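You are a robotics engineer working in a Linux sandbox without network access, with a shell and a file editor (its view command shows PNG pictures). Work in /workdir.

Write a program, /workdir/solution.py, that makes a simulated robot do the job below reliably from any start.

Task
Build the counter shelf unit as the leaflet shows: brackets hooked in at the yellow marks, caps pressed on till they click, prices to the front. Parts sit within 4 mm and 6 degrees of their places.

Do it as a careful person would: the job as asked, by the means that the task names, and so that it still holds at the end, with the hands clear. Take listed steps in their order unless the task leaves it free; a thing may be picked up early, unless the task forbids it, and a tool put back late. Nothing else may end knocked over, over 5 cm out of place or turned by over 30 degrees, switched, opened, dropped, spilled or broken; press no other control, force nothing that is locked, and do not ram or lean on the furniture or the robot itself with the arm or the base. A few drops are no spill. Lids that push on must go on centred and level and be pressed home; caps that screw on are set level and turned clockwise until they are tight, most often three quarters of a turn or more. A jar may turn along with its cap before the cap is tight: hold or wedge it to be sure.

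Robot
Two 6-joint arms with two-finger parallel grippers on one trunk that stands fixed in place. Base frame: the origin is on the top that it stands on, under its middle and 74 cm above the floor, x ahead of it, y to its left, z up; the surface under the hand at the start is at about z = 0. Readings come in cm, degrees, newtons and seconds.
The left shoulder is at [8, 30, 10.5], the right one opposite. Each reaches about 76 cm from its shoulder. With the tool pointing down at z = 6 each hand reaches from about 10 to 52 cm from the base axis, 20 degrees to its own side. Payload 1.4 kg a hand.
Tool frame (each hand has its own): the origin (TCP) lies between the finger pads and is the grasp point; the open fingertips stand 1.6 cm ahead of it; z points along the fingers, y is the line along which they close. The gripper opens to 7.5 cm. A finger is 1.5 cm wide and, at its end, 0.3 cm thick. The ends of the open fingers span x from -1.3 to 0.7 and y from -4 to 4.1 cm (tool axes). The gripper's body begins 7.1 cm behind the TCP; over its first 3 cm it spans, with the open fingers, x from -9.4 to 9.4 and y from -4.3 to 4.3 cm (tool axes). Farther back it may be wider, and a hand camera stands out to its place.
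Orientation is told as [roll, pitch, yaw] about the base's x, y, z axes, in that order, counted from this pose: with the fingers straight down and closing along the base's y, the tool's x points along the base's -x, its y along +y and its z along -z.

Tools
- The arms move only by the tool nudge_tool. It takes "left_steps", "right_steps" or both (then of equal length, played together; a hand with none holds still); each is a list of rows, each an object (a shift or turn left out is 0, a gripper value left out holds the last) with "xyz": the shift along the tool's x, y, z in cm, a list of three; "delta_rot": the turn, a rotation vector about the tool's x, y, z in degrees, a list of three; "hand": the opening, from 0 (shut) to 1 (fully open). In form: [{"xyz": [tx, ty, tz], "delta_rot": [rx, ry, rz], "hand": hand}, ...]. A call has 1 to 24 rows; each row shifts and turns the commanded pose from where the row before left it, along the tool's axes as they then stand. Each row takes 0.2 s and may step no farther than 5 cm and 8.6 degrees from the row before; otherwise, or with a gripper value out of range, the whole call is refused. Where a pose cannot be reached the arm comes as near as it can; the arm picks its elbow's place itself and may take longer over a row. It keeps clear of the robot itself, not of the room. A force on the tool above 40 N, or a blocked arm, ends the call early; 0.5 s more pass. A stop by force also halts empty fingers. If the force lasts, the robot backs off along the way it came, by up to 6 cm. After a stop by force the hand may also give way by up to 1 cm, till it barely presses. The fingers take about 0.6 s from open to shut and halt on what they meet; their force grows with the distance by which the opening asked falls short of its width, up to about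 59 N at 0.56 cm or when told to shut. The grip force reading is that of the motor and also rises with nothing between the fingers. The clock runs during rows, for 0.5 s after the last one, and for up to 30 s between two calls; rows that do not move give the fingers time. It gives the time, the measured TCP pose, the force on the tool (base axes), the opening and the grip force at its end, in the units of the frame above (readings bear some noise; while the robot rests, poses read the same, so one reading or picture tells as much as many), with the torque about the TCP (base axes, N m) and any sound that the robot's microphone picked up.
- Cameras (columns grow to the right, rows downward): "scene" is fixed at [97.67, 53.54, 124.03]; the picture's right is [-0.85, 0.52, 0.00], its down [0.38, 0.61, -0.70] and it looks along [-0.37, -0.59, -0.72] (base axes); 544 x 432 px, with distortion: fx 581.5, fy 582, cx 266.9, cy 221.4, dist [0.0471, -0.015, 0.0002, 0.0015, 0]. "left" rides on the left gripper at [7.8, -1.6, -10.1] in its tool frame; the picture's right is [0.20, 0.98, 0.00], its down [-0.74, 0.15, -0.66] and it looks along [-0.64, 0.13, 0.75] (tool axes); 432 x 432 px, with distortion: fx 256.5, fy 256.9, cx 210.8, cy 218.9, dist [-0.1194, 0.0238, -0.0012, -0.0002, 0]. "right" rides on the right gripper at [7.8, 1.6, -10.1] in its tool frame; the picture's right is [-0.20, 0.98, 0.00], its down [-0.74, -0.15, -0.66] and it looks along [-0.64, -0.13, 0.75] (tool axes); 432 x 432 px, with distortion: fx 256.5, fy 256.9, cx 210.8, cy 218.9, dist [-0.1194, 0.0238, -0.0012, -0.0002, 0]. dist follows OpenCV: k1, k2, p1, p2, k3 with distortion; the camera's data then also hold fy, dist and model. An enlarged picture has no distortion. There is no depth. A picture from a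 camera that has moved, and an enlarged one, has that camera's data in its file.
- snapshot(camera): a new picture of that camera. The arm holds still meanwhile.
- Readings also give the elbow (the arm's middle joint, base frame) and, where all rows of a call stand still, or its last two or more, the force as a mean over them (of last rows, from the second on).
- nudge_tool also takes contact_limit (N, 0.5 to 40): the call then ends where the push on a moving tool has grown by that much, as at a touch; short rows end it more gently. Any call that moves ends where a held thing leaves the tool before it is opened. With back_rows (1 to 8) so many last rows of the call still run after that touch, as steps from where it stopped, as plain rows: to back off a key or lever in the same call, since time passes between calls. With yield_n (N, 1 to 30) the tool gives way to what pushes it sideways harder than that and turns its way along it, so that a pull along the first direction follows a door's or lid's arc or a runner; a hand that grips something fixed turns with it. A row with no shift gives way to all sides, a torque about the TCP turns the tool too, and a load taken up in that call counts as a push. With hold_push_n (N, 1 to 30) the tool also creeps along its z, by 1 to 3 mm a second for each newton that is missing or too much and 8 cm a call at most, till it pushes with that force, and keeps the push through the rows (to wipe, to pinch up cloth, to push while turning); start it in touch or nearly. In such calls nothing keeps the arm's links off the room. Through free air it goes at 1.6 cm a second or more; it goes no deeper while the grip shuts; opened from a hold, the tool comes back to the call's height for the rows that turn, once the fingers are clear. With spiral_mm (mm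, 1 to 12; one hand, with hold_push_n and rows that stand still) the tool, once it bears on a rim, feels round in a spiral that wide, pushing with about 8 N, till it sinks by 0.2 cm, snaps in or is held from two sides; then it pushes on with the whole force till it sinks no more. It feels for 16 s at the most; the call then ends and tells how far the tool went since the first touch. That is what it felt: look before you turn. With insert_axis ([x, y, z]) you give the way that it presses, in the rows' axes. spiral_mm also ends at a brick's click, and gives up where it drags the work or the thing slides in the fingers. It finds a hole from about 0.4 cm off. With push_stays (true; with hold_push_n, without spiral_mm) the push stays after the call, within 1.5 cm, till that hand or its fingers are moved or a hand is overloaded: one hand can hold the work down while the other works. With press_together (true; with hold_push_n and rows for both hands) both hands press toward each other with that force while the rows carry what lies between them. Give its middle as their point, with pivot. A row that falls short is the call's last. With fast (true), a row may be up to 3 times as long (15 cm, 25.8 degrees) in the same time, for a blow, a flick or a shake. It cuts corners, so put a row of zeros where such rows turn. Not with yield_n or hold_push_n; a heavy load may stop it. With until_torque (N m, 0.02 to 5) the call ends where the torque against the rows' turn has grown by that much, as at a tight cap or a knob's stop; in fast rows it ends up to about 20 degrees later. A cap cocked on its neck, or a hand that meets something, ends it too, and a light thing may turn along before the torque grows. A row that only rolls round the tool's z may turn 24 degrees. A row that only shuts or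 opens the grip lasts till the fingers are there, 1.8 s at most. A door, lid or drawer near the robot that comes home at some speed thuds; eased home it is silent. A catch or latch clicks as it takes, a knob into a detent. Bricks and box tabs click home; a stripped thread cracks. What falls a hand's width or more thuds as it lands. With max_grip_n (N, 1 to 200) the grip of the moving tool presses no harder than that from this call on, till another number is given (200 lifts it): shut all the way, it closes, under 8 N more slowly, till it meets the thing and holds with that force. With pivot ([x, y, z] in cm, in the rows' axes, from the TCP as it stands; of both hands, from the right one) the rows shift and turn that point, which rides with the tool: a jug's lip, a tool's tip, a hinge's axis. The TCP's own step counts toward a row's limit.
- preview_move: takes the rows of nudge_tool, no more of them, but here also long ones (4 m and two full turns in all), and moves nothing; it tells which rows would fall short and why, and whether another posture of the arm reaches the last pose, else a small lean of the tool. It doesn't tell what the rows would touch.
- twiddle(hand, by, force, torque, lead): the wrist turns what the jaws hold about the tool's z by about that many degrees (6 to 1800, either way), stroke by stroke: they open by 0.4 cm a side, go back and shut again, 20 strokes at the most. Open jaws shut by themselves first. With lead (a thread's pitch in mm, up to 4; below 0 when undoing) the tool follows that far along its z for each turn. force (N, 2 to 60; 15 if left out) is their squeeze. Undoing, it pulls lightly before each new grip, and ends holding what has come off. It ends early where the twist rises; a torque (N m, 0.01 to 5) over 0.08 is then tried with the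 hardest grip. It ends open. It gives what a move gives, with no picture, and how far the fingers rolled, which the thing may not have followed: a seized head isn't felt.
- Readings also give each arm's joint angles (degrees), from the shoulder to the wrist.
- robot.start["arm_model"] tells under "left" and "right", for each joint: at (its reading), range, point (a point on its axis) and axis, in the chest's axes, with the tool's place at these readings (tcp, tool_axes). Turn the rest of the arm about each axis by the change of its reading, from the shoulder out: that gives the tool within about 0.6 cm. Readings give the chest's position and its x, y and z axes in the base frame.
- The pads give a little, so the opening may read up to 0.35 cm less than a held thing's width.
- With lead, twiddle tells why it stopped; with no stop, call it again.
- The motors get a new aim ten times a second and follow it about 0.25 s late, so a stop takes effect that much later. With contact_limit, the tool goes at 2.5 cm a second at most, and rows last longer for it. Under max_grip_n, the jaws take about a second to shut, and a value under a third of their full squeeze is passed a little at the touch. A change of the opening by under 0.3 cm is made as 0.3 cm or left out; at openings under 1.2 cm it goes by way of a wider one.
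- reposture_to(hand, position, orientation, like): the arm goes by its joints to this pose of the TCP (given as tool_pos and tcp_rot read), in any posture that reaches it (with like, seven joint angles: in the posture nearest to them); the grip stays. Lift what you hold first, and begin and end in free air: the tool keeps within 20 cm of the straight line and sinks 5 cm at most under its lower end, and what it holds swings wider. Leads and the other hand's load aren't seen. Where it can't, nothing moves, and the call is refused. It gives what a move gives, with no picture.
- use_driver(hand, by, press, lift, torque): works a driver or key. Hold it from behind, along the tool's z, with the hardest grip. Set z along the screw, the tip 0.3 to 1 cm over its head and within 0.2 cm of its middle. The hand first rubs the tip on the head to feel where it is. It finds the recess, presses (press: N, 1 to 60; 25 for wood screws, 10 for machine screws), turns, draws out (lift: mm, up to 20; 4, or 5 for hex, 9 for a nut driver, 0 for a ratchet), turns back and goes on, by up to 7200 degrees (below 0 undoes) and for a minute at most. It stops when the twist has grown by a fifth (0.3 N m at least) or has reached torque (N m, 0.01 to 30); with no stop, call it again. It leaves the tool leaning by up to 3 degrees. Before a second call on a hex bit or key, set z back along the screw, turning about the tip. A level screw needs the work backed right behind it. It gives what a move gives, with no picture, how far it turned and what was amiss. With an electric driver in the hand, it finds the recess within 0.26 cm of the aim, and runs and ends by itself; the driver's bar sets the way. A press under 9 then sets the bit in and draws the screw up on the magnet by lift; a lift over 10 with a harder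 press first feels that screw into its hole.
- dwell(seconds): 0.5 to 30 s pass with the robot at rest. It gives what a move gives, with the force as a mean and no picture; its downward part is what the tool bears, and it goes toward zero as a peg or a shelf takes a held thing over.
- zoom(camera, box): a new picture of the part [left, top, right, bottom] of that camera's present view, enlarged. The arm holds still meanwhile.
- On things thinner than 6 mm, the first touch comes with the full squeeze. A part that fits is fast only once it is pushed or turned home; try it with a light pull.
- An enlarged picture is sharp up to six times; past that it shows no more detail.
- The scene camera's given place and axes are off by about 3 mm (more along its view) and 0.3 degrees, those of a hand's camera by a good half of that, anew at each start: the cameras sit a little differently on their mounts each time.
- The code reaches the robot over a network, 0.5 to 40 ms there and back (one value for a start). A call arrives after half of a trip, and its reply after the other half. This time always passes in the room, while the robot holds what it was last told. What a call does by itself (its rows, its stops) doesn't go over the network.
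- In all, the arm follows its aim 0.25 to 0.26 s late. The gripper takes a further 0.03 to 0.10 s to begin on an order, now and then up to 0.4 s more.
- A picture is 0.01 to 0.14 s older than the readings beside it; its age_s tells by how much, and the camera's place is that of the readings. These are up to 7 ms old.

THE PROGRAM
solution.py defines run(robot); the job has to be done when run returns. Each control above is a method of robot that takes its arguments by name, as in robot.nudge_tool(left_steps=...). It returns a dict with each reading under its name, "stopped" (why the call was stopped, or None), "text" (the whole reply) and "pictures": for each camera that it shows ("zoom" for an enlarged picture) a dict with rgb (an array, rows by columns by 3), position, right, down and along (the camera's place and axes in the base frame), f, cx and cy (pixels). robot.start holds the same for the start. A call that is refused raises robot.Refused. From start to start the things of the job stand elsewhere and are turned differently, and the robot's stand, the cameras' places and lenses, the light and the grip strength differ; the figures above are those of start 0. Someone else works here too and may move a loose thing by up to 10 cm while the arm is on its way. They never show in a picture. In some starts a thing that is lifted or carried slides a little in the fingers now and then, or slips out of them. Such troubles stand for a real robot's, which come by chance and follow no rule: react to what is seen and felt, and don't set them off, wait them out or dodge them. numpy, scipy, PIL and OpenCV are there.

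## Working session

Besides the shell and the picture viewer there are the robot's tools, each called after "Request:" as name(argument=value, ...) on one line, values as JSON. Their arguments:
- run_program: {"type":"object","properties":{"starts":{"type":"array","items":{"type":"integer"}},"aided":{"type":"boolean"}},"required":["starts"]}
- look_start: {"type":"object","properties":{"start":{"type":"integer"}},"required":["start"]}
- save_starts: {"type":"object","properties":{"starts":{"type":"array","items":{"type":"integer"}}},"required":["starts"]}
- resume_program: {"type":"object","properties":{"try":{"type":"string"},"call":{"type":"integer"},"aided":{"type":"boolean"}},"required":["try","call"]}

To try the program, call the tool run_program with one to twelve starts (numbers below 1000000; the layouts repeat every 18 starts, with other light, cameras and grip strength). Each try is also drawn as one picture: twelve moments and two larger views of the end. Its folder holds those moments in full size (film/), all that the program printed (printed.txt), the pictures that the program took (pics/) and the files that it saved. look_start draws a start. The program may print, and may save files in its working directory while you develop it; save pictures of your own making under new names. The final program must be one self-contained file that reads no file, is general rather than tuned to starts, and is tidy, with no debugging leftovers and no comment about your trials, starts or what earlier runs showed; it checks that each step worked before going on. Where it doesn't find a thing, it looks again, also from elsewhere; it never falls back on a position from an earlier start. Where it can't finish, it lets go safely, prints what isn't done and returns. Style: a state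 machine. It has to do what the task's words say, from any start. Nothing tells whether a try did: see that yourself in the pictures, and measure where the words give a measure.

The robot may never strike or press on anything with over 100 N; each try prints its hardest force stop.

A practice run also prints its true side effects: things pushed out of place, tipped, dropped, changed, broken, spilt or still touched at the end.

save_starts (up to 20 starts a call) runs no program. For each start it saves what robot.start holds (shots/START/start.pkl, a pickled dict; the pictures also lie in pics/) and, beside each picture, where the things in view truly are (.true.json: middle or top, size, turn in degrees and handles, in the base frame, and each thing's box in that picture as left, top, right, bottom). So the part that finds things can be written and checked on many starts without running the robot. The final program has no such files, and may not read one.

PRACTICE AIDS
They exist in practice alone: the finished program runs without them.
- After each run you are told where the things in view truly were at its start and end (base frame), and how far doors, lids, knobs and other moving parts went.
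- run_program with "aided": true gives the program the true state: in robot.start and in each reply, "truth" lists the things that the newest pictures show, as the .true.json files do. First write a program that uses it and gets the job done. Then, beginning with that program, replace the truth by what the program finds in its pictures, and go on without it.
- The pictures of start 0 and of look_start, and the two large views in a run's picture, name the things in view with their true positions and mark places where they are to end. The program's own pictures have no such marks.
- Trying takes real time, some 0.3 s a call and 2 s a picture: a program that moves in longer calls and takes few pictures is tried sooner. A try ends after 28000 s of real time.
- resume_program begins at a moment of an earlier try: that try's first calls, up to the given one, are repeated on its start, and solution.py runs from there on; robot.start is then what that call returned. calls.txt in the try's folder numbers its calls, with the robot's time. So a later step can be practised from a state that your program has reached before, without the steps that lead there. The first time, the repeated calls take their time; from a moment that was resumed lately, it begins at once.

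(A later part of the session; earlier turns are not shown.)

```bash
cd /workdir && ls && wc -l src/* dev/*.py && cat src/00_head.py src/10_arm.py src/20_shape.py
```

```text
dev
mont.py
pics
runs
shots
solution.py
src
start0
tmp
   75 src/00_head.py
   97 src/10_arm.py
   79 src/20_shape.py
   76 src/25_parts.py
   98 src/30_world.py
  128 src/40_vision.py
   90 src/50_plan.py
   84 src/60_motion.py
   32 dev/aid.py
   32 dev/armfit.py
   63 dev/ba.py
   43 dev/cad.py
   48 dev/ex.py
  131 dev/feas.py
   57 dev/kin.py
   17 dev/kin0.py
   32 dev/lib.py
   30 dev/meas.py
   58 dev/study.py
    9 dev/t.py
   19 dev/track.py
   37 dev/vw.py
 1335 total
"""Builds the counter shelf unit: uprights, back panels, caps, then brackets, shelf and price rail twice."""
import copy
import itertools

import cv2
import numpy as np
from scipy.spatial import ConvexHull
from scipy.spatial.transform import Rotation

RNG = np.random.default_rng(1)


# ---------------------------------------------------------------- geometry (cm, degrees, 4 x 4 poses)

def at(x=0.0, y=0.0, z=0.0):
    T = np.eye(4)
    T[:3, 3] = x, y, z
    return T


def turn(axis, degrees):
    """Turn about axis 0, 1 or 2; an array of angles gives an array of poses."""
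    a = np.radians(degrees)
    i, j = (axis + 1) % 3, (axis + 2) % 3
    T = np.zeros(np.shape(a) + (4, 4))
    T[..., 3, 3] = T[..., axis, axis] = 1
    T[..., i, i] = T[..., j, j] = np.cos(a)
    T[..., j, i], T[..., i, j] = np.sin(a), -np.sin(a)
    return T


def screw(step):
    """The pose of a six-vector: rotation vector, then shift."""
    T = at(*step[3:])
    T[:3, :3] = cv2.Rodrigues(np.radians(np.array(step[:3], float)))[0]
    return T


def unscrew(T):
    return np.r_[Rotation.from_matrix(T[:3, :3]).as_rotvec(degrees=True), T[:3, 3]]


def inv(T):
    return np.linalg.inv(T)


def carry(T, points):
    """Points given in the pose T, seen from outside."""
    return np.asarray(points, float) @ T[:3, :3].T + T[:3, 3]


def norm(v):
    return np.sqrt(np.sum(np.square(v), axis=-1))


def unit(v):
    return v / np.maximum(norm(v), 1e-9)[..., None]


def yaw_of(T):
    return np.degrees(np.arctan2(T[1, 0], T[0, 0]))


def between(A, B, share):
    return A @ screw(share * unscrew(inv(A) @ B))


def axes_pose(position, x, y, z):
    u, _, v = np.linalg.svd(np.array([x, y, z], float).T)
    T = at(*position)
    T[:3, :3] = u @ v
    return T


DOWN = turn(1, 180)


# ---------------------------------------------------------------- the arms

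SIDE = {'right': -1, 'left': 1}
AXES = (2, 1, 1, 1, 0, 2)
LINKS = (at(), at(2), at(z=26.4), at(-6, 0, 24.5), at(z=7.4), at())
TCP = at(4.4, 0, 16.63)
LOW = np.array([-148, -88, 22, -88, -88, -118.0])
HIGH = np.array([148, 118, 175, 88, 88, 118.0])
MASSES = ((1, 1.3, (0, 0, 13)), (2, 0.95, (-5, 0, 12)), (3, 0.46, (-5, 0, 6)), (4, 0.37, (0, 0, 0)), (5, 0.7, (0, 0, 7)))
HAND_CAMERA = {hand: axes_pose((7.77, -1.61 * s, -10.1), (0.2029 * s, 0.9792, 0), (-0.7385, 0.153 * s, -0.6567),
                               (-0.643, 0.1332 * s, 0.7542)) for hand, s in SIDE.items()}


def mount(hand):
    return at(6, 30 * SIDE[hand], 10.5)


def link_poses(q, hand):
    """Poses of the six links and of the tool, for one posture or an array of them."""
    poses, T = [], mount(hand)
    for i in range(6):
        T = T @ LINKS[i] @ turn(AXES[i], q[..., i])
        poses.append(T)
    return poses + [T @ TCP]


def tool_pose(q, hand):
    return link_poses(q, hand)[6]


def posture(T, hand):
    """Joint angles for tool poses. What is too far away gets an elbow angle beyond its limit."""
    wrist = (T @ inv(TCP))[..., :3, 3] - mount(hand)[:3, 3]
    swing = np.degrees(np.arctan2(wrist[..., 1], wrist[..., 0]))
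    R = turn(2, -swing) @ T
    pitch = (np.arctan2(R[..., 0, 2], R[..., 2, 2]) + np.pi / 4) % (2 * np.pi) - np.pi / 4
    out = norm(wrist[..., :2]) - 2 - 7.4 * np.sin(pitch)
    up = wrist[..., 2] - 7.4 * np.cos(pitch)
    upper, fore = 26.4, np.hypot(6, 24.5)
    bend = np.arccos(np.clip((out ** 2 + up ** 2 - upper ** 2 - fore ** 2) / (2 * upper * fore), -1, 1))
    shoulder = np.arctan2(out, up) - np.arctan2(fore * np.sin(bend), upper + fore * np.cos(bend))
    elbow = bend + np.arctan2(6, 24.5)
    return np.degrees(np.stack([np.radians(swing), shoulder, elbow, pitch - shoulder - elbow,
                                np.arcsin(np.clip(-R[..., 1, 2], -1, 1)), np.arctan2(R[..., 1, 0], R[..., 1, 1])], -1))


def joint_margin(q):
    return np.minimum(q - LOW, HIGH - q).min(-1)


def joint_twists(poses):
    """How the tool moves for a degree of each joint: turn (radians) and shift about the origin, 6 x 6."""
    axes = np.array([poses[i][:3, AXES[i]] for i in range(6)])
    points = np.array([poses[i][:3, 3] for i in range(6)])
    return np.radians(np.c_[axes, np.cross(points, axes)].T)


def weight_torques(poses):
    """Torque of the arm's own weight about each joint, N m."""
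    torques = np.zeros(6)
    for link, mass, centre in MASSES:
        x = carry(poses[link], centre)
        for i in range(link + 1):
            lever, axis = x - poses[i][:3, 3], poses[i][:3, AXES[i]]
            torques[i] += 0.0981 * mass * (lever[0] * axis[1] - lever[1] * axis[0])
    return torques


def beads(a, b, radius, count):
    return np.c_[np.linspace(a, b, count), np.full(count, radius)]


FINGER = np.r_[[(0.3, 0.15, 1.3, 0.35), (-0.25, 0.15, 1.3, 0.35), (0.3, 0.3, 0.5, 0.42), (-0.75, 0.3, 0.5, 0.42)],
               beads((0.2, 0.45, -0.5), (-1.4, 0.45, -0.5), 0.55, 3), beads((0, 0.7, -1.8), (-2.2, 0.7, -1.8), 0.75, 3),
               beads((-0.2, 1.1, -3.6), (-3.7, 1.1, -3.6), 1.05, 3), beads((-0.4, 1.5, -5.6), (-8.4, 1.5, -6.3), 1.25, 5)]


def arm_balls(hand, opening):
    """Balls (centre, radius) that fill each link, and the gripper at this opening; the fingers' come last."""
    side = -SIDE[hand]
    gripper = [beads((-1, 0.3 * side, -11.7), (6.3, 1.3 * side, -11.2), 0.8, 7), [(8.4, 1.7 * side, -10.9, 1.55), (-8.6, 0, -9.6, 1.6)]]
    gripper += [beads((x, -3.4, -7.6), (x, 3.4, -7.6), 1.35, 4) for x in (-8.4, -5.7, -3, -0.4)]
    gripper += [(FINGER + (0, opening / 2, 0, 0)) * (1, s, 1, 1) for s in (-1, 1)]
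    return {1: np.r_[[(0, 0, 0, 4.6)], beads((0, 0, 5), (0, 0, 21), 3.2, 7), beads((0, -1, 26.4), (0, 1, 26.4), 3.8, 2)],
            2: np.r_[beads((-3.5, 0, 0.5), (-6.5, 0, 1.5), 3.7, 2), beads((-6, 0, 5), (-6, 0, 20), 3.0, 7),
                     beads((-6, -1, 24.5), (-6, 1, 24.5), 3.4, 2)],
            3: np.r_[[(0, 0, 2.5, 3.3), (-3.5, 0, 3.5, 2.5)], beads((-4.5, 0, 7.4), (-7.2, 0, 7.4), 3.3, 2)],
            4: beads((0, 0, -0.5), (0, 0, 6), 3.1, 4),
            6: np.concatenate(gripper)}


def place_balls(balls, poses):
    """Centres and radii of the balls of all links, for one posture or an array of them."""
    centres = [b[:, :3] @ np.swapaxes(poses[k][..., :3, :3], -1, -2) + poses[k][..., None, :3, 3] for k, b in balls.items()]
    return np.concatenate(centres, -2), np.concatenate([b[:, 3] for b in balls.values()])


# ---------------------------------------------------------------- shapes of things

def box(x, y, z):
    return np.array(list(itertools.product(x, y, z)), float)


def prism(outline, axis, span):
    """A convex outline drawn out along an axis."""
    return np.concatenate([np.insert(np.array(outline, float), axis, v, axis=1) for v in span])


def ring(radius, z, count=24):
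    a = np.arange(count) * 2 * np.pi / count
    return np.c_[radius * np.cos(a), radius * np.sin(a), np.full(count, z)]


class Shape:
    """A union of convex solids, with points along its outer edges and round its painted marks."""
    STEP = 0.1

    def __init__(self, solids, marks=(), blocks=None):
        self.corners = np.concatenate(solids)
        self.low, self.high = self.corners.min(0), self.corners.max(0)
        self.middle = (self.low + self.high) / 2
        self.bounds = box(*zip(self.low, self.high))
        self.blocks = [(s.min(0), s.max(0)) for s in blocks or solids]
        self.planes = [np.unique(ConvexHull(s).equations.round(5), axis=0) for s in solids]
        edges = [edge for s, planes in zip(solids, self.planes) for edge in self.edges_of(s, planes)]
        edges += [(a, b, face, face) for outline, face in marks for a, b in zip(outline, np.roll(outline, 1, 0))]
        rows = []
        for number, (a, b, first, second) in enumerate(edges):
            count = max(int(norm(b - a) / self.STEP), 1)
            k = np.arange(count)
            rows.append(np.c_[a + np.outer((k + 0.5) / count, b - a), np.tile(np.r_[unit(b - a), first, second, number], (count, 1)),
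                              k - count // 2, (np.minimum(k, count - 1 - k) + 0.5) * norm(b - a) / count])
        rows = np.concatenate(rows)
        points, first, second = rows[:, :3], rows[:, 6:9], rows[:, 9:12]
        blunt = (first * second).sum(1)[:, None]
        buried = np.zeros(len(rows), bool)
        for face, other in ((first, second), (second, first)):
            buried |= self.contains(points + 0.03 * unit(other - blunt * face) - 0.002 * face)
        rows = rows[~buried | (blunt[:, 0] > 0.9999)]
        self.points, self.tangents, self.faces = rows[:, :3], rows[:, 3:6], rows[:, 6:12].reshape(-1, 2, 3)
        self.edge, self.rank, self.inset = rows[:, 12].astype(int), rows[:, 13].astype(int), rows[:, 14]
        blunt = (self.faces[:, 0] * self.faces[:, 1]).sum(1)
        self.rounded = (blunt > 0.85) & (blunt < 0.9999)
        self.outward = unit(self.faces.sum(1))

    @staticmethod
    def edges_of(corners, planes):
        on = np.abs(corners @ planes[:, :3].T + planes[:, 3]) < 1e-3
        for i, j in zip(*np.nonzero(np.triu(on.astype(int) @ on.T, 1) == 2)):
            yield (corners[i], corners[j], *planes[on[i] & on[j], :3])

    def contains(self, points):
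        return np.any([(points @ p[:, :3].T + p[:, 3]).max(1) < 1e-4 for p in self.planes], axis=0)

    def hides(self, eye, points):
        """Which of the points this shape hides from the eye (all in the shape's own axes)."""
        rays = points - eye + 1e-9
        a, b = (self.low - eye) / rays, (self.high - eye) / rays
        near = np.flatnonzero(np.minimum(a, b).max(1).clip(0) < np.maximum(a, b).min(1).clip(None, 1))
        hidden = np.zeros(len(points), bool)
        for planes in self.planes:
            if not len(near):
                break
            slope = rays[near] @ planes[:, :3].T + 1e-12
            t = -(planes[:, :3] @ eye + planes[:, 3]) / slope
            hit = np.where(slope < 0, t, 0).max(1) < np.where(slope > 0, t, 1).min(1)
            hidden[near[hit]] = True
            near = near[~hit]
        return hidden

    def facing(self, eye):
        """Edge points on the eye's side; of rounded surfaces, only those on the outline."""
        front = np.einsum('nkc,nc->nk', self.faces, eye - self.points) > 0
        return np.where(self.rounded, front[:, 0] != front[:, 1], front.any(1))
```

```bash
cd /workdir && cat src/25_parts.py src/30_world.py
```

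```text
def mirrored(outline):
    return [(s * a, b) for s in (-1, 1) for a, b in outline]


def base_shape():
    y, z, socket = (-13.46, 13.46), (0, 5.06), (-7.68, -4.72)
    ridge = [box((-8.48, socket[0]), y, z), box((socket[1], -4), y, z), box(socket, y, (0, 4.8))]
    ridge += [box(socket, span, z) for span in ((y[0], -12.59), (-9.41, 9.41), (12.59, y[1]))]
    plate = box((-4, 8.48), y, (0, 2.53))
    return Shape([plate] + ridge, blocks=[plate, box((-8.5, -4), y, z)])


def upright_shape():
    y, z = (-1.4, 1.4), (0, 26)
    spigot = np.r_[ring(0.445, 26), ring(0.445, 26.75), ring(0.3, 26.9)]
    marks = [(np.array([(1.3, s * a, h + b) for a, b in ((0.47, 0), (1.12, 0), (1.12, 1.88), (0.47, 1.88))]), np.eye(3)[0])
             for s in (-1, 1) for h in (6.56, 9.56, 18.56, 21.56)]
    return Shape([box((-0.56, 1.3), y, z), box((-1.3, -0.96), y, z), box((-0.96, -0.56), (-0.7, 0.7), z), spigot], marks,
                 [box((-1.3, 1.3), y, z), spigot])


def bracket_shape():
    y = (-0.15, 0.15)
    solids = [prism([(0, 0), (9, 0), (9, -1.54), (1.9, -5.2), (0, -5.2)], 1, y),
              box((9, 11.06), y, (-1.54, 0)), box((10.58, 11.06), y, (0, 0.6))]
    for z in (0, -3):
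        head = [(-0.39, 0), (-0.88, 0), (-1.03, -0.15), (-1.03, -1.17), (-0.85, -1.36), (-0.53, -1.36), (-0.39, -1.05)]
        solids += [box((-0.39, 0), y, (z - 0.66, z)), prism(np.add(head, (0, z)), 1, y)]
    return Shape(solids, blocks=[box((-1, 4), y, (-5.2, 0)), box((4, 7), y, (-3.8, 0)), box((7, 11), y, (-2, 0)), solids[2]])


def shelf_shape():
    plate = box((-5.1, 5.1), (-12.4, 12.4), (0, 0.24))
    lip = prism([(4.85, 0.24), (5.1, 0.24), (5.1, 2.3), (5.0, 2.45), (4.95, 2.45), (4.85, 2.3)], 1, (-12.15, 12.15))
    return Shape([plate, lip] + [box((-5.1, 5.1), (s * 12.15, s * 12.4), (0.24, 2.44)) for s in (-1, 1)])


def tray_shape():
    solids = [box((-1.6, 11.56), (-13.24, 13.75), (0, 0.49)), box((9.57, 11.37), (-13.04, 2.95), (0.49, 4.2)),
              box((-0.8, 3.2), (-13.04, 2.95), (0.49, 1.28))]
    cheeks = [box((9.57, 11.37), 1.16 - 4.2 * k + s * np.array((0.24, 0.6)), (4.2, 5)) for k in range(4) for s in (-1, 1)]
    return Shape(solids + cheeks, blocks=solids)


# Each part has its front towards x. The rack holds uprights, panels and rails, the tray brackets, the board shelves.
SHAPES = {
    'base': base_shape(),
    'upright': upright_shape(),
    'panel': Shape([prism(mirrored([(9.9, 0), (10.2, 0.3), (10.2, 6.7), (9.9, 7)]), 0, (-0.15, 0.15))]),
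    'cap': Shape([np.r_[ring(1.47, 0), ring(1.47, 1.43)]]),
    'bracket': bracket_shape(),
    'shelf': shelf_shape(),
    'rail': Shape([box((-0.46, 0.46), (-11.79, 11.79), (-2.6, 0))]),
    'rack': Shape([box((-12.5, 12.5), (-10.53, 5.66), (0, 2)), box((-12.5, 12.5), (5.66, 10.68), (0, 4))]),
    'tray': tray_shape(),
    'board': Shape([box((-13, 13), (-12.25, 12.25), (0, 0.55))]),
    'leaflet': Shape([prism([(0, 0), (-16, 26), (-16.5, 25.7), (-0.7, 0)], 1, (-21.5, 21.5))],
                     blocks=[box((-20, 0.5 - 2 * k), (-22, 22), (0, 3.3 * k + 3.3)) for k in range(8)]),
    'pole': Shape([box((-2, 2), (-2, 2), (0, 90)), box((-5, 5), (-5, 5), (0, 9))]),
    'cloth': Shape([box((-15, 15), (0, 30), (0, 11))]),
    'wall': Shape([box((-5, 0), (-150, 150), (0, 100))]),
}
HOMES = {'upright 1': ('rack', at(2, 8.28, 0.4)), 'upright 2': ('rack', at(-8, 8.28, 0.4)),
         **{f'panel {k + 1}': ('rack', at(0, -2.24 - 3.3 * k, 0.4) @ turn(2, 90)) for k in range(3)},
         **{f'rail {k + 1}': ('rack', at(0, 1.08 + 3.2 * k, 2.98) @ turn(2, 90)) for k in range(2)},
         **{f'bracket {k + 1}': ('tray', at(0, 1.16 - 4.2 * k, 5.8)) for k in range(4)}}


def kind_of(name):
    return name.split()[0]


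def shape_of(name):
    return SHAPES[kind_of(name)]


# ---------------------------------------------------------------- what is known of the world

def spread(tilt, yaw, across, up):
    return np.array([tilt, tilt, yaw, across, across, up], float)


def body_twists(T):
    """How a body moves for a unit of each of its own six steps: turn (radians) and shift about the origin."""
    turns = np.radians(T[:3, :3].T)
    return np.block([[turns, np.cross(T[:3, 3], turns)], [np.zeros((3, 3)), T[:3, :3].T]]).T


def joint_error_terms(q, hand):
    """What the joints' true angles owe to their zeros, to bending under weight and to backlash, 6 x 14."""
    torques = weight_torques(link_poses(q, hand))
    return np.c_[np.eye(6), np.diag(torques)[:, 1:5], np.diag(np.tanh(torques / 0.05))[:, 1:5]]


JOINT_ERROR = np.r_[np.zeros(6), 0.05, 0.04, 0.38, 0.45, [0.2] * 4]
JOINT_ERROR_SPREAD = np.r_[0.8, 0.6, 0.6, 1.6, 1.8, 2.6, 0.03, 0.04, 0.15, 0.25, [0.1] * 4]
PLAY = np.array([0.17, 0.15, 0.15, 0.25, 0.25, 0.3])


class World:
    """One Kalman filter over the things' poses, the cameras' mounts and the arms' joint errors."""

    def __init__(self):
        self.value, self.slot, self.parent = {}, {}, {}
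        self.cov = np.zeros((0, 0))
        self.joints, self.opening = {}, {}

    def put(self, name, value, sigma, parent=None):
        """Take up a value, forgetting what was known of it."""
        if name not in self.slot:
            self.slot[name] = slice(len(self.cov), len(self.cov) + len(sigma))
            self.cov = np.pad(self.cov, (0, len(sigma)))
        slot = self.slot[name]
        self.value[name], self.parent[name] = np.array(value, float), parent
        self.cov[slot], self.cov[:, slot] = 0, 0
        self.loosen(name, sigma)

    def loosen(self, name, sigma):
        self.cov[self.slot[name], self.slot[name]] += np.diag(np.square(sigma))

    def fade(self, name, keep, sigma):
        """Let a zero-mean unknown keep only that share of its value."""
        slot = self.slot[name]
        self.value[name] = self.value[name] * keep
        self.cov[slot] *= keep
        self.cov[:, slot] *= keep
        self.loosen(name, sigma * np.sqrt(1 - keep ** 2))

    def shift(self, step):
        for name, slot in self.slot.items():
            value = self.value[name]
            self.value[name] = value @ screw(step[slot]) if value.ndim == 2 else value + step[slot]

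    def things(self):
        return [name for name in self.value if kind_of(name) in SHAPES]

    def true_joints(self, hand, read):
        return read + joint_error_terms(read, hand) @ self.value[hand + ' error'] + self.value[hand + ' play']

    def frame(self, name):
        """The pose of a thing, tool or camera, and its twist for a unit of each unknown."""
        twists = np.zeros((6, len(self.cov)))
        if name is None:
            return np.eye(4), twists
        if name in SIDE:
            poses = link_poses(self.true_joints(name, self.joints[name]), name)
            twists[:, self.slot[name + ' play']] = joint_twists(poses)
            twists[:, self.slot[name + ' error']] = joint_twists(poses) @ joint_error_terms(self.joints[name], name)
            return poses[6], twists
        T, twists = self.frame(self.parent[name])
        T = T @ self.value[name]
        twists[:, self.slot[name]] = body_twists(T)
        return T, twists

    def pose(self, name):
        return self.frame(name)[0]

    def hidden(self, eye, points):
        """Which points a thing or an arm hides from the eye."""
        hidden = np.zeros(len(points), bool)
        for name in self.things():
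            back = inv(self.pose(name))
            hidden[~hidden] = shape_of(name).hides(carry(back, eye), carry(back, points[~hidden]))
        for hand in self.joints:
            poses = link_poses(self.true_joints(hand, self.joints[hand]), hand)
            centres, radii = place_balls(arm_balls(hand, self.opening[hand]), poses)
            apart = norm(centres - eye) > 6
            centres, radii, rays = centres[apart] - eye, radii[apart], points[~hidden] - eye
            along = unit(rays) @ centres.T
            hit = (norm(centres) ** 2 - along ** 2 < radii ** 2) & (along > 0) & (along < norm(rays)[:, None])
            hidden[~hidden] = hit.any(1)
        return hidden
```

```bash
cd /workdir && cat src/40_vision.py src/50_plan.py src/60_motion.py
```

```text
# ---------------------------------------------------------------- fitting shapes to pictures

class View:
    """A picture, with the lens that took it."""

    def __init__(self, camera, picture):
        self.camera, self.rgb = camera, picture['rgb']
        self.image = cv2.GaussianBlur(self.rgb.astype(np.float32), (0, 0), 0.7)
        self.size = np.array(self.rgb.shape[1::-1])
        self.focal = np.array([picture['f'], picture.get('fy', picture['f'])])
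        self.centre = np.array([picture['cx'], picture['cy']])
        self.dist = np.zeros(5) if picture.get('dist') is None else np.array(picture['dist'])
        smooth = cv2.blur(self.image, (1, 7))
        self.grain = max(np.median(norm(smooth[:, 2:] - smooth[:, :-2])) / 2, 0.15)

    def pixels(self, points):
        """Pixels of points in the camera's axes; far outside the picture for what lies out of sight."""
        flat = points[..., :2] / np.maximum(points[..., 2:], 1e-3)
        x, y = np.moveaxis(flat.clip(-3, 3), -1, 0)
        k1, k2, p1, p2, k3 = self.dist
        r = x * x + y * y
        scale = np.where(r < 1.6 * norm(self.size / 2 / self.focal) ** 2, 1 + r * (k1 + r * (k2 + r * k3)), 1)
        return np.stack([x * scale + 2 * p1 * x * y + p2 * (r + 2 * x * x),
                         y * scale + 2 * p2 * x * y + p1 * (r + 2 * y * y)], -1) * self.focal + self.centre

    def shows(self, pixels, rim=4):
        return ((pixels > rim) & (pixels < self.size - 1 - rim)).all(-1)

    def colours(self, pixels):
        pixels = pixels.astype(np.float32)
        return cv2.remap(self.image, pixels[..., 0], pixels[..., 1], cv2.INTER_LINEAR, borderMode=cv2.BORDER_REPLICATE)

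    def steps_across(self, pixels, normals, reach):
        """The clearest steps of colour along each normal: their offsets in pixels and their weights."""
        offsets = np.arange(-reach - 2, reach + 3)
        line = pixels[:, None] + offsets[:, None] * normals[:, None]
        along = (normals[:, ::-1] * (1, -1))[:, None]
        profile = np.mean([self.colours(line + t * along) for t in (-3, -1.5, 0, 1.5, 3)], axis=0)
        slope = norm(profile[:, 2:] - profile[:, :-2]) / 2
        before, here, after = slope[:, :-2], slope[:, 1:-1], slope[:, 2:]
        strength = np.maximum(here - 2.5 * self.grain, 0) * ((here > before) & (here >= after))
        weights = strength / (strength + 2 * self.grain + 0.01 * profile[:, 2:-2].mean(2))
        places = offsets[2:-2] + (0.5 * (after - before) / np.maximum(2 * here - before - after, 1e-6)).clip(-1, 1)
        best = np.argsort(-weights, axis=1)[:, :min(2 + reach // 5, 8)]
        return np.take_along_axis(places, best, 1), np.take_along_axis(weights, best, 1)


class Outline:
    """The visible edge points of some things in a view, and how far each moves across its edge per unknown."""

    def __init__(self, world, view, names, spacing=6):
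        camera, camera_twists = world.frame(view.camera)
        eye, back, rows, self.twists = camera[:3, 3], inv(camera), [], []
        for number, name in enumerate(names):
            shape, (T, twists) = shape_of(name), world.frame(name)
            k = np.flatnonzero(shape.facing(carry(inv(T), eye)))
            pixels = view.pixels(carry(back @ T, shape.points[k]))
            run = view.pixels(carry(back @ T, shape.points[k] + Shape.STEP * shape.tangents[k])) - pixels
            stride = 2 ** np.round(np.log2(spacing / (norm(run) + 1e-3))).clip(0, 8)
            long_enough = (shape.inset[k] * norm(run) / Shape.STEP > 2) | name.startswith('cap')
            keep = view.shows(pixels) & (shape.rank[k] % stride == 0) & long_enough
            k = k[keep]
            rows.append(np.c_[carry(T, shape.points[k]), carry(T, shape.points[k] + 0.02 * shape.outward[k]), pixels[keep],
                              unit(run[keep])[:, ::-1] * (1, -1), np.full(len(k), number), shape.edge[k]])
            self.twists.append(twists - camera_twists)
        rows = np.concatenate(rows)
        rows = rows[~world.hidden(eye, rows[:, 3:6])]
        self.points, self.pixels, self.normals = rows[:, :3], rows[:, 6:8], rows[:, 8:10]
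        self.owner, self.edge = rows[:, 10].astype(int), rows[:, 11].astype(int)
        self.pull = np.stack([((view.pixels(carry(back, self.points + 0.01 * e)) - self.pixels) * self.normals).sum(1) / 0.01
                              for e in np.eye(3)], 1)
        moments = np.c_[np.cross(self.points, self.pull), self.pull]
        self.slopes = np.concatenate([moments[self.owner == n] @ twists for n, twists in enumerate(self.twists)])
        _, which, counts = np.unique(self.owner * 10000 + self.edge, return_inverse=True, return_counts=True)
        self.blur = np.hypot(1.0, 0.025 * norm(self.pull))
        self.variance = 0.3 ** 2 + (0.2 ** 2 + (0.015 * norm(self.pull)) ** 2) * np.maximum(counts[which] / 2, 1)


def fit(world, views, names, starts=24, need=0.5):
    """Fit the things' edges to the views. The world takes the result if at least that share of the edges is met.

    Gives, for each thing, the number of its edge points in sight and the share of them that met an edge.
    """
    before = dict(world.value)
    values, vectors = np.linalg.eigh(world.cov)
    root = vectors * np.sqrt(values.clip(0))
    state = np.zeros(len(root))
    for stage in range(3):
        outlines = [(view, Outline(world, view, names, 6 if stage else 10)) for view in views]
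        outlines = [(view, o) for view, o in outlines if len(o.points)]
        if sum(len(o.points) for _, o in outlines) < 8:
            world.value = before
            return {name: (0, 0.0) for name in names}
        slopes, blur, variance, owner = (np.concatenate([getattr(o, key) for _, o in outlines])
                                         for key in ('slopes', 'blur', 'variance', 'owner'))
        slopes = slopes @ root
        values, basis = np.linalg.eigh(slopes.T @ (slopes / variance[:, None]))
        basis = basis[:, values >= min(0.01, values.max())]
        slopes = slopes @ basis
        doubt = np.percentile(norm(slopes), 80)
        reach = int(np.clip(3 * doubt + 3, 5, (90, 10, 5)[stage]))
        places, weights = map(np.concatenate, zip(*[view.steps_across(o.pixels, o.normals, reach) for view, o in outlines]))
        origin = basis.T @ state
        count = (starts, 4, 1)[stage]
        steps = RNG.normal(size=(count, len(origin))) * (np.arange(count) > 3)[:, None]
        widths = reach / 3 * 0.5 ** (np.arange(count) % 4)
        for shrink in (1, 1, 0.7, 0.5, 0.35, 0.25, 0.15, 0.1, 0, 0, 0):
            width = np.maximum(widths[:, None] * shrink, blur)
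            misses = places - (steps @ slopes.T)[..., None]
            nearness = weights * np.exp(-0.5 * (misses / width[..., None]) ** 2)
            match = nearness.max(2)
            aims = places[np.arange(len(places)), nearness.argmax(2)]
            trust = match / (match + 0.25) / (variance * width / blur)
            info = (slopes.T * trust[:, None]) @ slopes + np.eye(len(origin))
            steps = np.linalg.solve(info, ((trust * aims) @ slopes - origin)[..., None])[..., 0]
        best = np.argmax(match.mean(1) * min(len(places), 300) - 0.5 * ((steps + origin) ** 2).sum(1))
        state = state + basis @ steps[best]
        world.value = dict(before)
        world.shift(root @ state)
    met = match[best] > 0.15
    if met.mean() >= need:
        gain = root @ basis
        world.cov = world.cov - gain @ (np.eye(len(origin)) - np.linalg.inv(info[best])) @ gain.T
    else:
        world.value = before
    return {name: (int((owner == n).sum()), met[owner == n].sum() / max((owner == n).sum(), 1)) for n, name in enumerate(names)}


# ---------------------------------------------------------------- keeping clear

def fill_with_balls(shape, T):
    """Balls that fill a shape in the pose T."""
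    balls = []
    for low, high in shape.blocks:
        radius = (high - low).min() / 2
        rows = [np.linspace(a + radius, b - radius, int((b - a - 2 * radius) / 1.8 + 1.99)) for a, b in zip(low, high)]
        balls += [(*centre, radius) for centre in carry(T, box(*rows))]
    return np.array(balls)


class Space:
    """The room as one arm meets it, with what that hand carries."""

    def __init__(self, world, hand, opening=None, load=None, ignore=(), poses=None):
        self.hand = hand
        self.balls = arm_balls(hand, world.opening[hand] if opening is None else opening)
        self.balls[6][:, 3] -= (1 - norm(self.balls[6][:, :3]) / 10).clip(0, 0.8)  # the fingertips need less room
        held = [name for name in world.things() if world.parent[name] == hand]
        self.load = [fill_with_balls(shape_of(name), world.value[name]) for name in held if name not in ignore]
        self.load += [] if load is None else [load]
        self.balls[6] = np.concatenate([self.balls[6]] + self.load)
        poses = {**{name: world.pose(name) for name in world.things() if name not in held}, **(poses or {})}
        self.things = [(shape_of(name), inv(T)) for name, T in poses.items() if name not in ignore]
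        other = next(h for h in SIDE if h != hand)
        self.other = place_balls(arm_balls(other, 7.5), link_poses(world.true_joints(other, world.joints[other]), other))

    def clearance(self, q, enough=4.0):
        """The least gap, up to enough, for each of the postures."""
        centres, radii = place_balls(self.balls, link_poses(np.atleast_2d(q), self.hand))
        gaps = np.minimum(centres[..., 2] - radii, enough)
        for shape, back in self.things:
            local = carry(back, centres)
            near = np.nonzero((np.abs(local - shape.middle) - (shape.high - shape.middle)).max(2) - radii < gaps)
            points = local[near]
            for low, high in shape.blocks:
                out = np.maximum(low - points, points - high)
                gaps[near] = np.minimum(gaps[near], norm(out.clip(0)) + out.max(1).clip(None, 0) - radii[near[1]])
        upper, gripper = len(self.balls[1]), len(self.balls[6])
        own = norm(centres[:, :upper:2, None] - centres[:, None, -gripper:]) - radii[:upper:2, None] - radii[-gripper:]
        big = self.other[1] > 1.2
        other = norm(centres[:, ::2, None] - self.other[0][big][::2]) - radii[::2, None] - self.other[1][big][::2] - 3
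        return np.minimum.reduce([gaps.min(1), own.min((1, 2)) - 0.5, other.min((1, 2))])

    def route(self, start, goal, wanted=2.5):
        """Postures from start to goal with straight, clear ways between them, or None."""
        ends = np.array([start, goal])
        at_ends = self.clearance(ends) - 0.15

        def advance(a, b):
            way = np.linspace(a, b, int(np.abs(b - a).max() / 2) + 2)
            need = np.minimum((at_ends + 0.04 * np.abs(way[:, None] - ends).max(2)).min(1), wanted)
            for k in range(0, len(way), 16):
                blocked = np.flatnonzero(self.clearance(way[k:k + 16], wanted) < need[k:k + 16])
                if len(blocked):
                    return way[max(k + blocked[0] - 2, 0)], False
            return b, True

        if advance(start, goal)[1]:
            return [start, goal]
        trees = [[(start, None)], [(goal, None)]]
        for attempt in range(1200):
            aim = (ends[attempt // 2 % 2] + RNG.normal(size=6) * RNG.choice([10, 25, 50])).clip(LOW + 6, HIGH - 6)
            for tree in trees[::1 if attempt % 2 else -1]:
                node = min(tree, key=lambda n: norm(n[0] - aim))
                aim, arrived = advance(node[0], aim)
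                if not arrived and norm(aim - node[0]) < 1:
                    break
                tree.append((aim, node))
            if arrived:
                break
        else:
            return None
        path = []
        for node in (trees[1][-1][1], trees[0][-1]):
            while node:
                path.append(node[0])
                node = node[1]
            path.reverse()
        for _ in range(60):
            if len(path) < 3:
                break
            i, j = sorted(RNG.choice(len(path) - 1, 2, replace=False))
            a, b = (path[k] + RNG.random() * (path[k + 1] - path[k]) for k in (i, j))
            if advance(a, b)[1]:
                path[i + 1:j + 1] = [a, b]
        return path


# ---------------------------------------------------------------- moving and looking

class Trouble(Exception):
    """A step did not go as it should."""


def read_joints(reply, hand):
    """The joint readings, sharpened by the finer reading of the tool's pose."""
    j, s = reply[hand + '_joint angles'], -SIDE[hand]
    q = np.array([s * j[0], j[1], j[3], j[4], s * (j[5] - 90), s * j[6]])
    roll, pitch, yaw = reply[hand + '_tcp_rot']
    fine = posture(at(*reply[hand + '_tool_pos']) @ turn(2, yaw) @ turn(1, pitch) @ turn(0, roll) @ DOWN, hand)
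    return fine if np.abs(fine - q).max() < 1.5 else q


class Rig:
    """The robot's controls, in terms of joint angles, and the world's record of where the arms are."""

    def __init__(self, robot):
        self.robot, self.world, self.order = robot, World(), {}
        scene = robot.start['pictures']['scene']
        self.world.put('scene camera', axes_pose(*(scene[k] for k in ('position', 'right', 'down', 'along'))),
                       spread(0.3, 0.3, 0.3, 0.6))
        self.lens = {camera: View(camera + ' camera', picture) for camera, picture in robot.start['pictures'].items()}
        for hand in SIDE:
            self.world.put(hand + ' error', JOINT_ERROR, JOINT_ERROR_SPREAD)
            self.world.put(hand + ' play', np.zeros(6), PLAY)
            self.world.put(hand + ' camera', HAND_CAMERA[hand], spread(0.2, 0.2, 0.15, 0.25), hand)
            self.world.joints[hand] = self.order[hand] = read_joints(robot.start, hand)
        self.take(robot.start)

    def take(self, reply):
        self.reply = reply
        for hand in SIDE:
            q = read_joints(reply, hand)
            self.world.fade(hand + ' play', np.exp(-np.abs(q - self.world.joints[hand]).max() / 25), PLAY)
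            self.world.joints[hand], self.world.opening[hand] = q, reply[hand + '_opening']
        return reply

    def anchor(self, hand, q):
        """Order a posture close by outright, so that the rows after it count from a known pose."""
        T, s = tool_pose(q, hand), -SIDE[hand]
        angles = Rotation.from_matrix((T @ DOWN)[:3, :3]).as_euler('xyz', degrees=True)
        like = np.array([s * q[0], q[1], 0, q[2], q[3], s * q[4] + 90, s * q[5]])
        self.take(self.robot.reposture_to(hand=hand, position=T[:3, 3].tolist(), orientation=angles.tolist(), like=like.tolist()))
        self.order[hand] = q

    def play(self, hand, postures, **options):
        """One row for each of the ordered postures."""
        for k in range(0, len(postures), 24):
            batch = np.clip(postures[k:k + 24], LOW + 0.3, HIGH - 0.3)
            poses = tool_pose(np.vstack([self.order[hand], batch]), hand)
            steps = [unscrew(inv(a) @ b).tolist() for a, b in zip(poses, poses[1:])]
            rows = [{'delta_rot': step[:3], 'xyz': step[3:]} for step in steps]
            self.take(self.robot.nudge_tool(**{hand + '_steps': rows}, **options))
            self.order[hand] = batch[-1]
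            if self.reply['stopped']:
                raise Trouble(f'the {hand} arm was stopped: {self.reply["stopped"]}')

    def follow(self, hand, path, pace=1.0):
        """Order the postures of a path, in rows of at most pace times 3 cm and 7 degrees."""
        path = [self.order[hand], *path]
        fine = np.concatenate([np.linspace(a, b, int(np.abs(b - a).max() * 2) + 2) for a, b in zip(path, path[1:])])
        poses = tool_pose(fine, hand)
        turns = np.degrees(norm((poses[1:, :3, :3] - poses[:-1, :3, :3]).reshape(-1, 9)) / np.sqrt(2))
        lengths = np.maximum.reduce([norm(np.diff(poses[:, :3, 3], axis=0)) / 3, turns / 7, np.abs(np.diff(fine, axis=0)).max(1) / 8])
        rows = np.r_[0, np.cumsum(lengths / pace + 1e-9)]
        times = np.linspace(0, rows[-1], int(rows[-1]) + 2)[1:]
        self.play(hand, np.stack([np.interp(times, rows, column) for column in fine.T], 1))

    def snapshot(self, camera):
        return View(camera + ' camera', self.robot.snapshot(camera=camera)['pictures'][camera])

    def zoom(self, camera, points, rim=10):
        """An enlarged view of the points."""
        lens = self.lens[camera]
        pixels = lens.pixels(carry(inv(self.world.pose(camera + ' camera')), points)).clip(0, lens.size)
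        low, high = pixels.min(0) - rim, pixels.max(0) + rim
        half = lens.size / 2 * np.clip(((high - low) / lens.size).max(), 1 / 6, 0.99)
        middle = np.clip((low + high) / 2, half, lens.size - 1 - half)
        corners = [int(v) for v in np.r_[middle - half, middle + half]]
        return View(camera + ' camera', self.robot.zoom(camera=camera, box=corners)['pictures']['zoom'])
```

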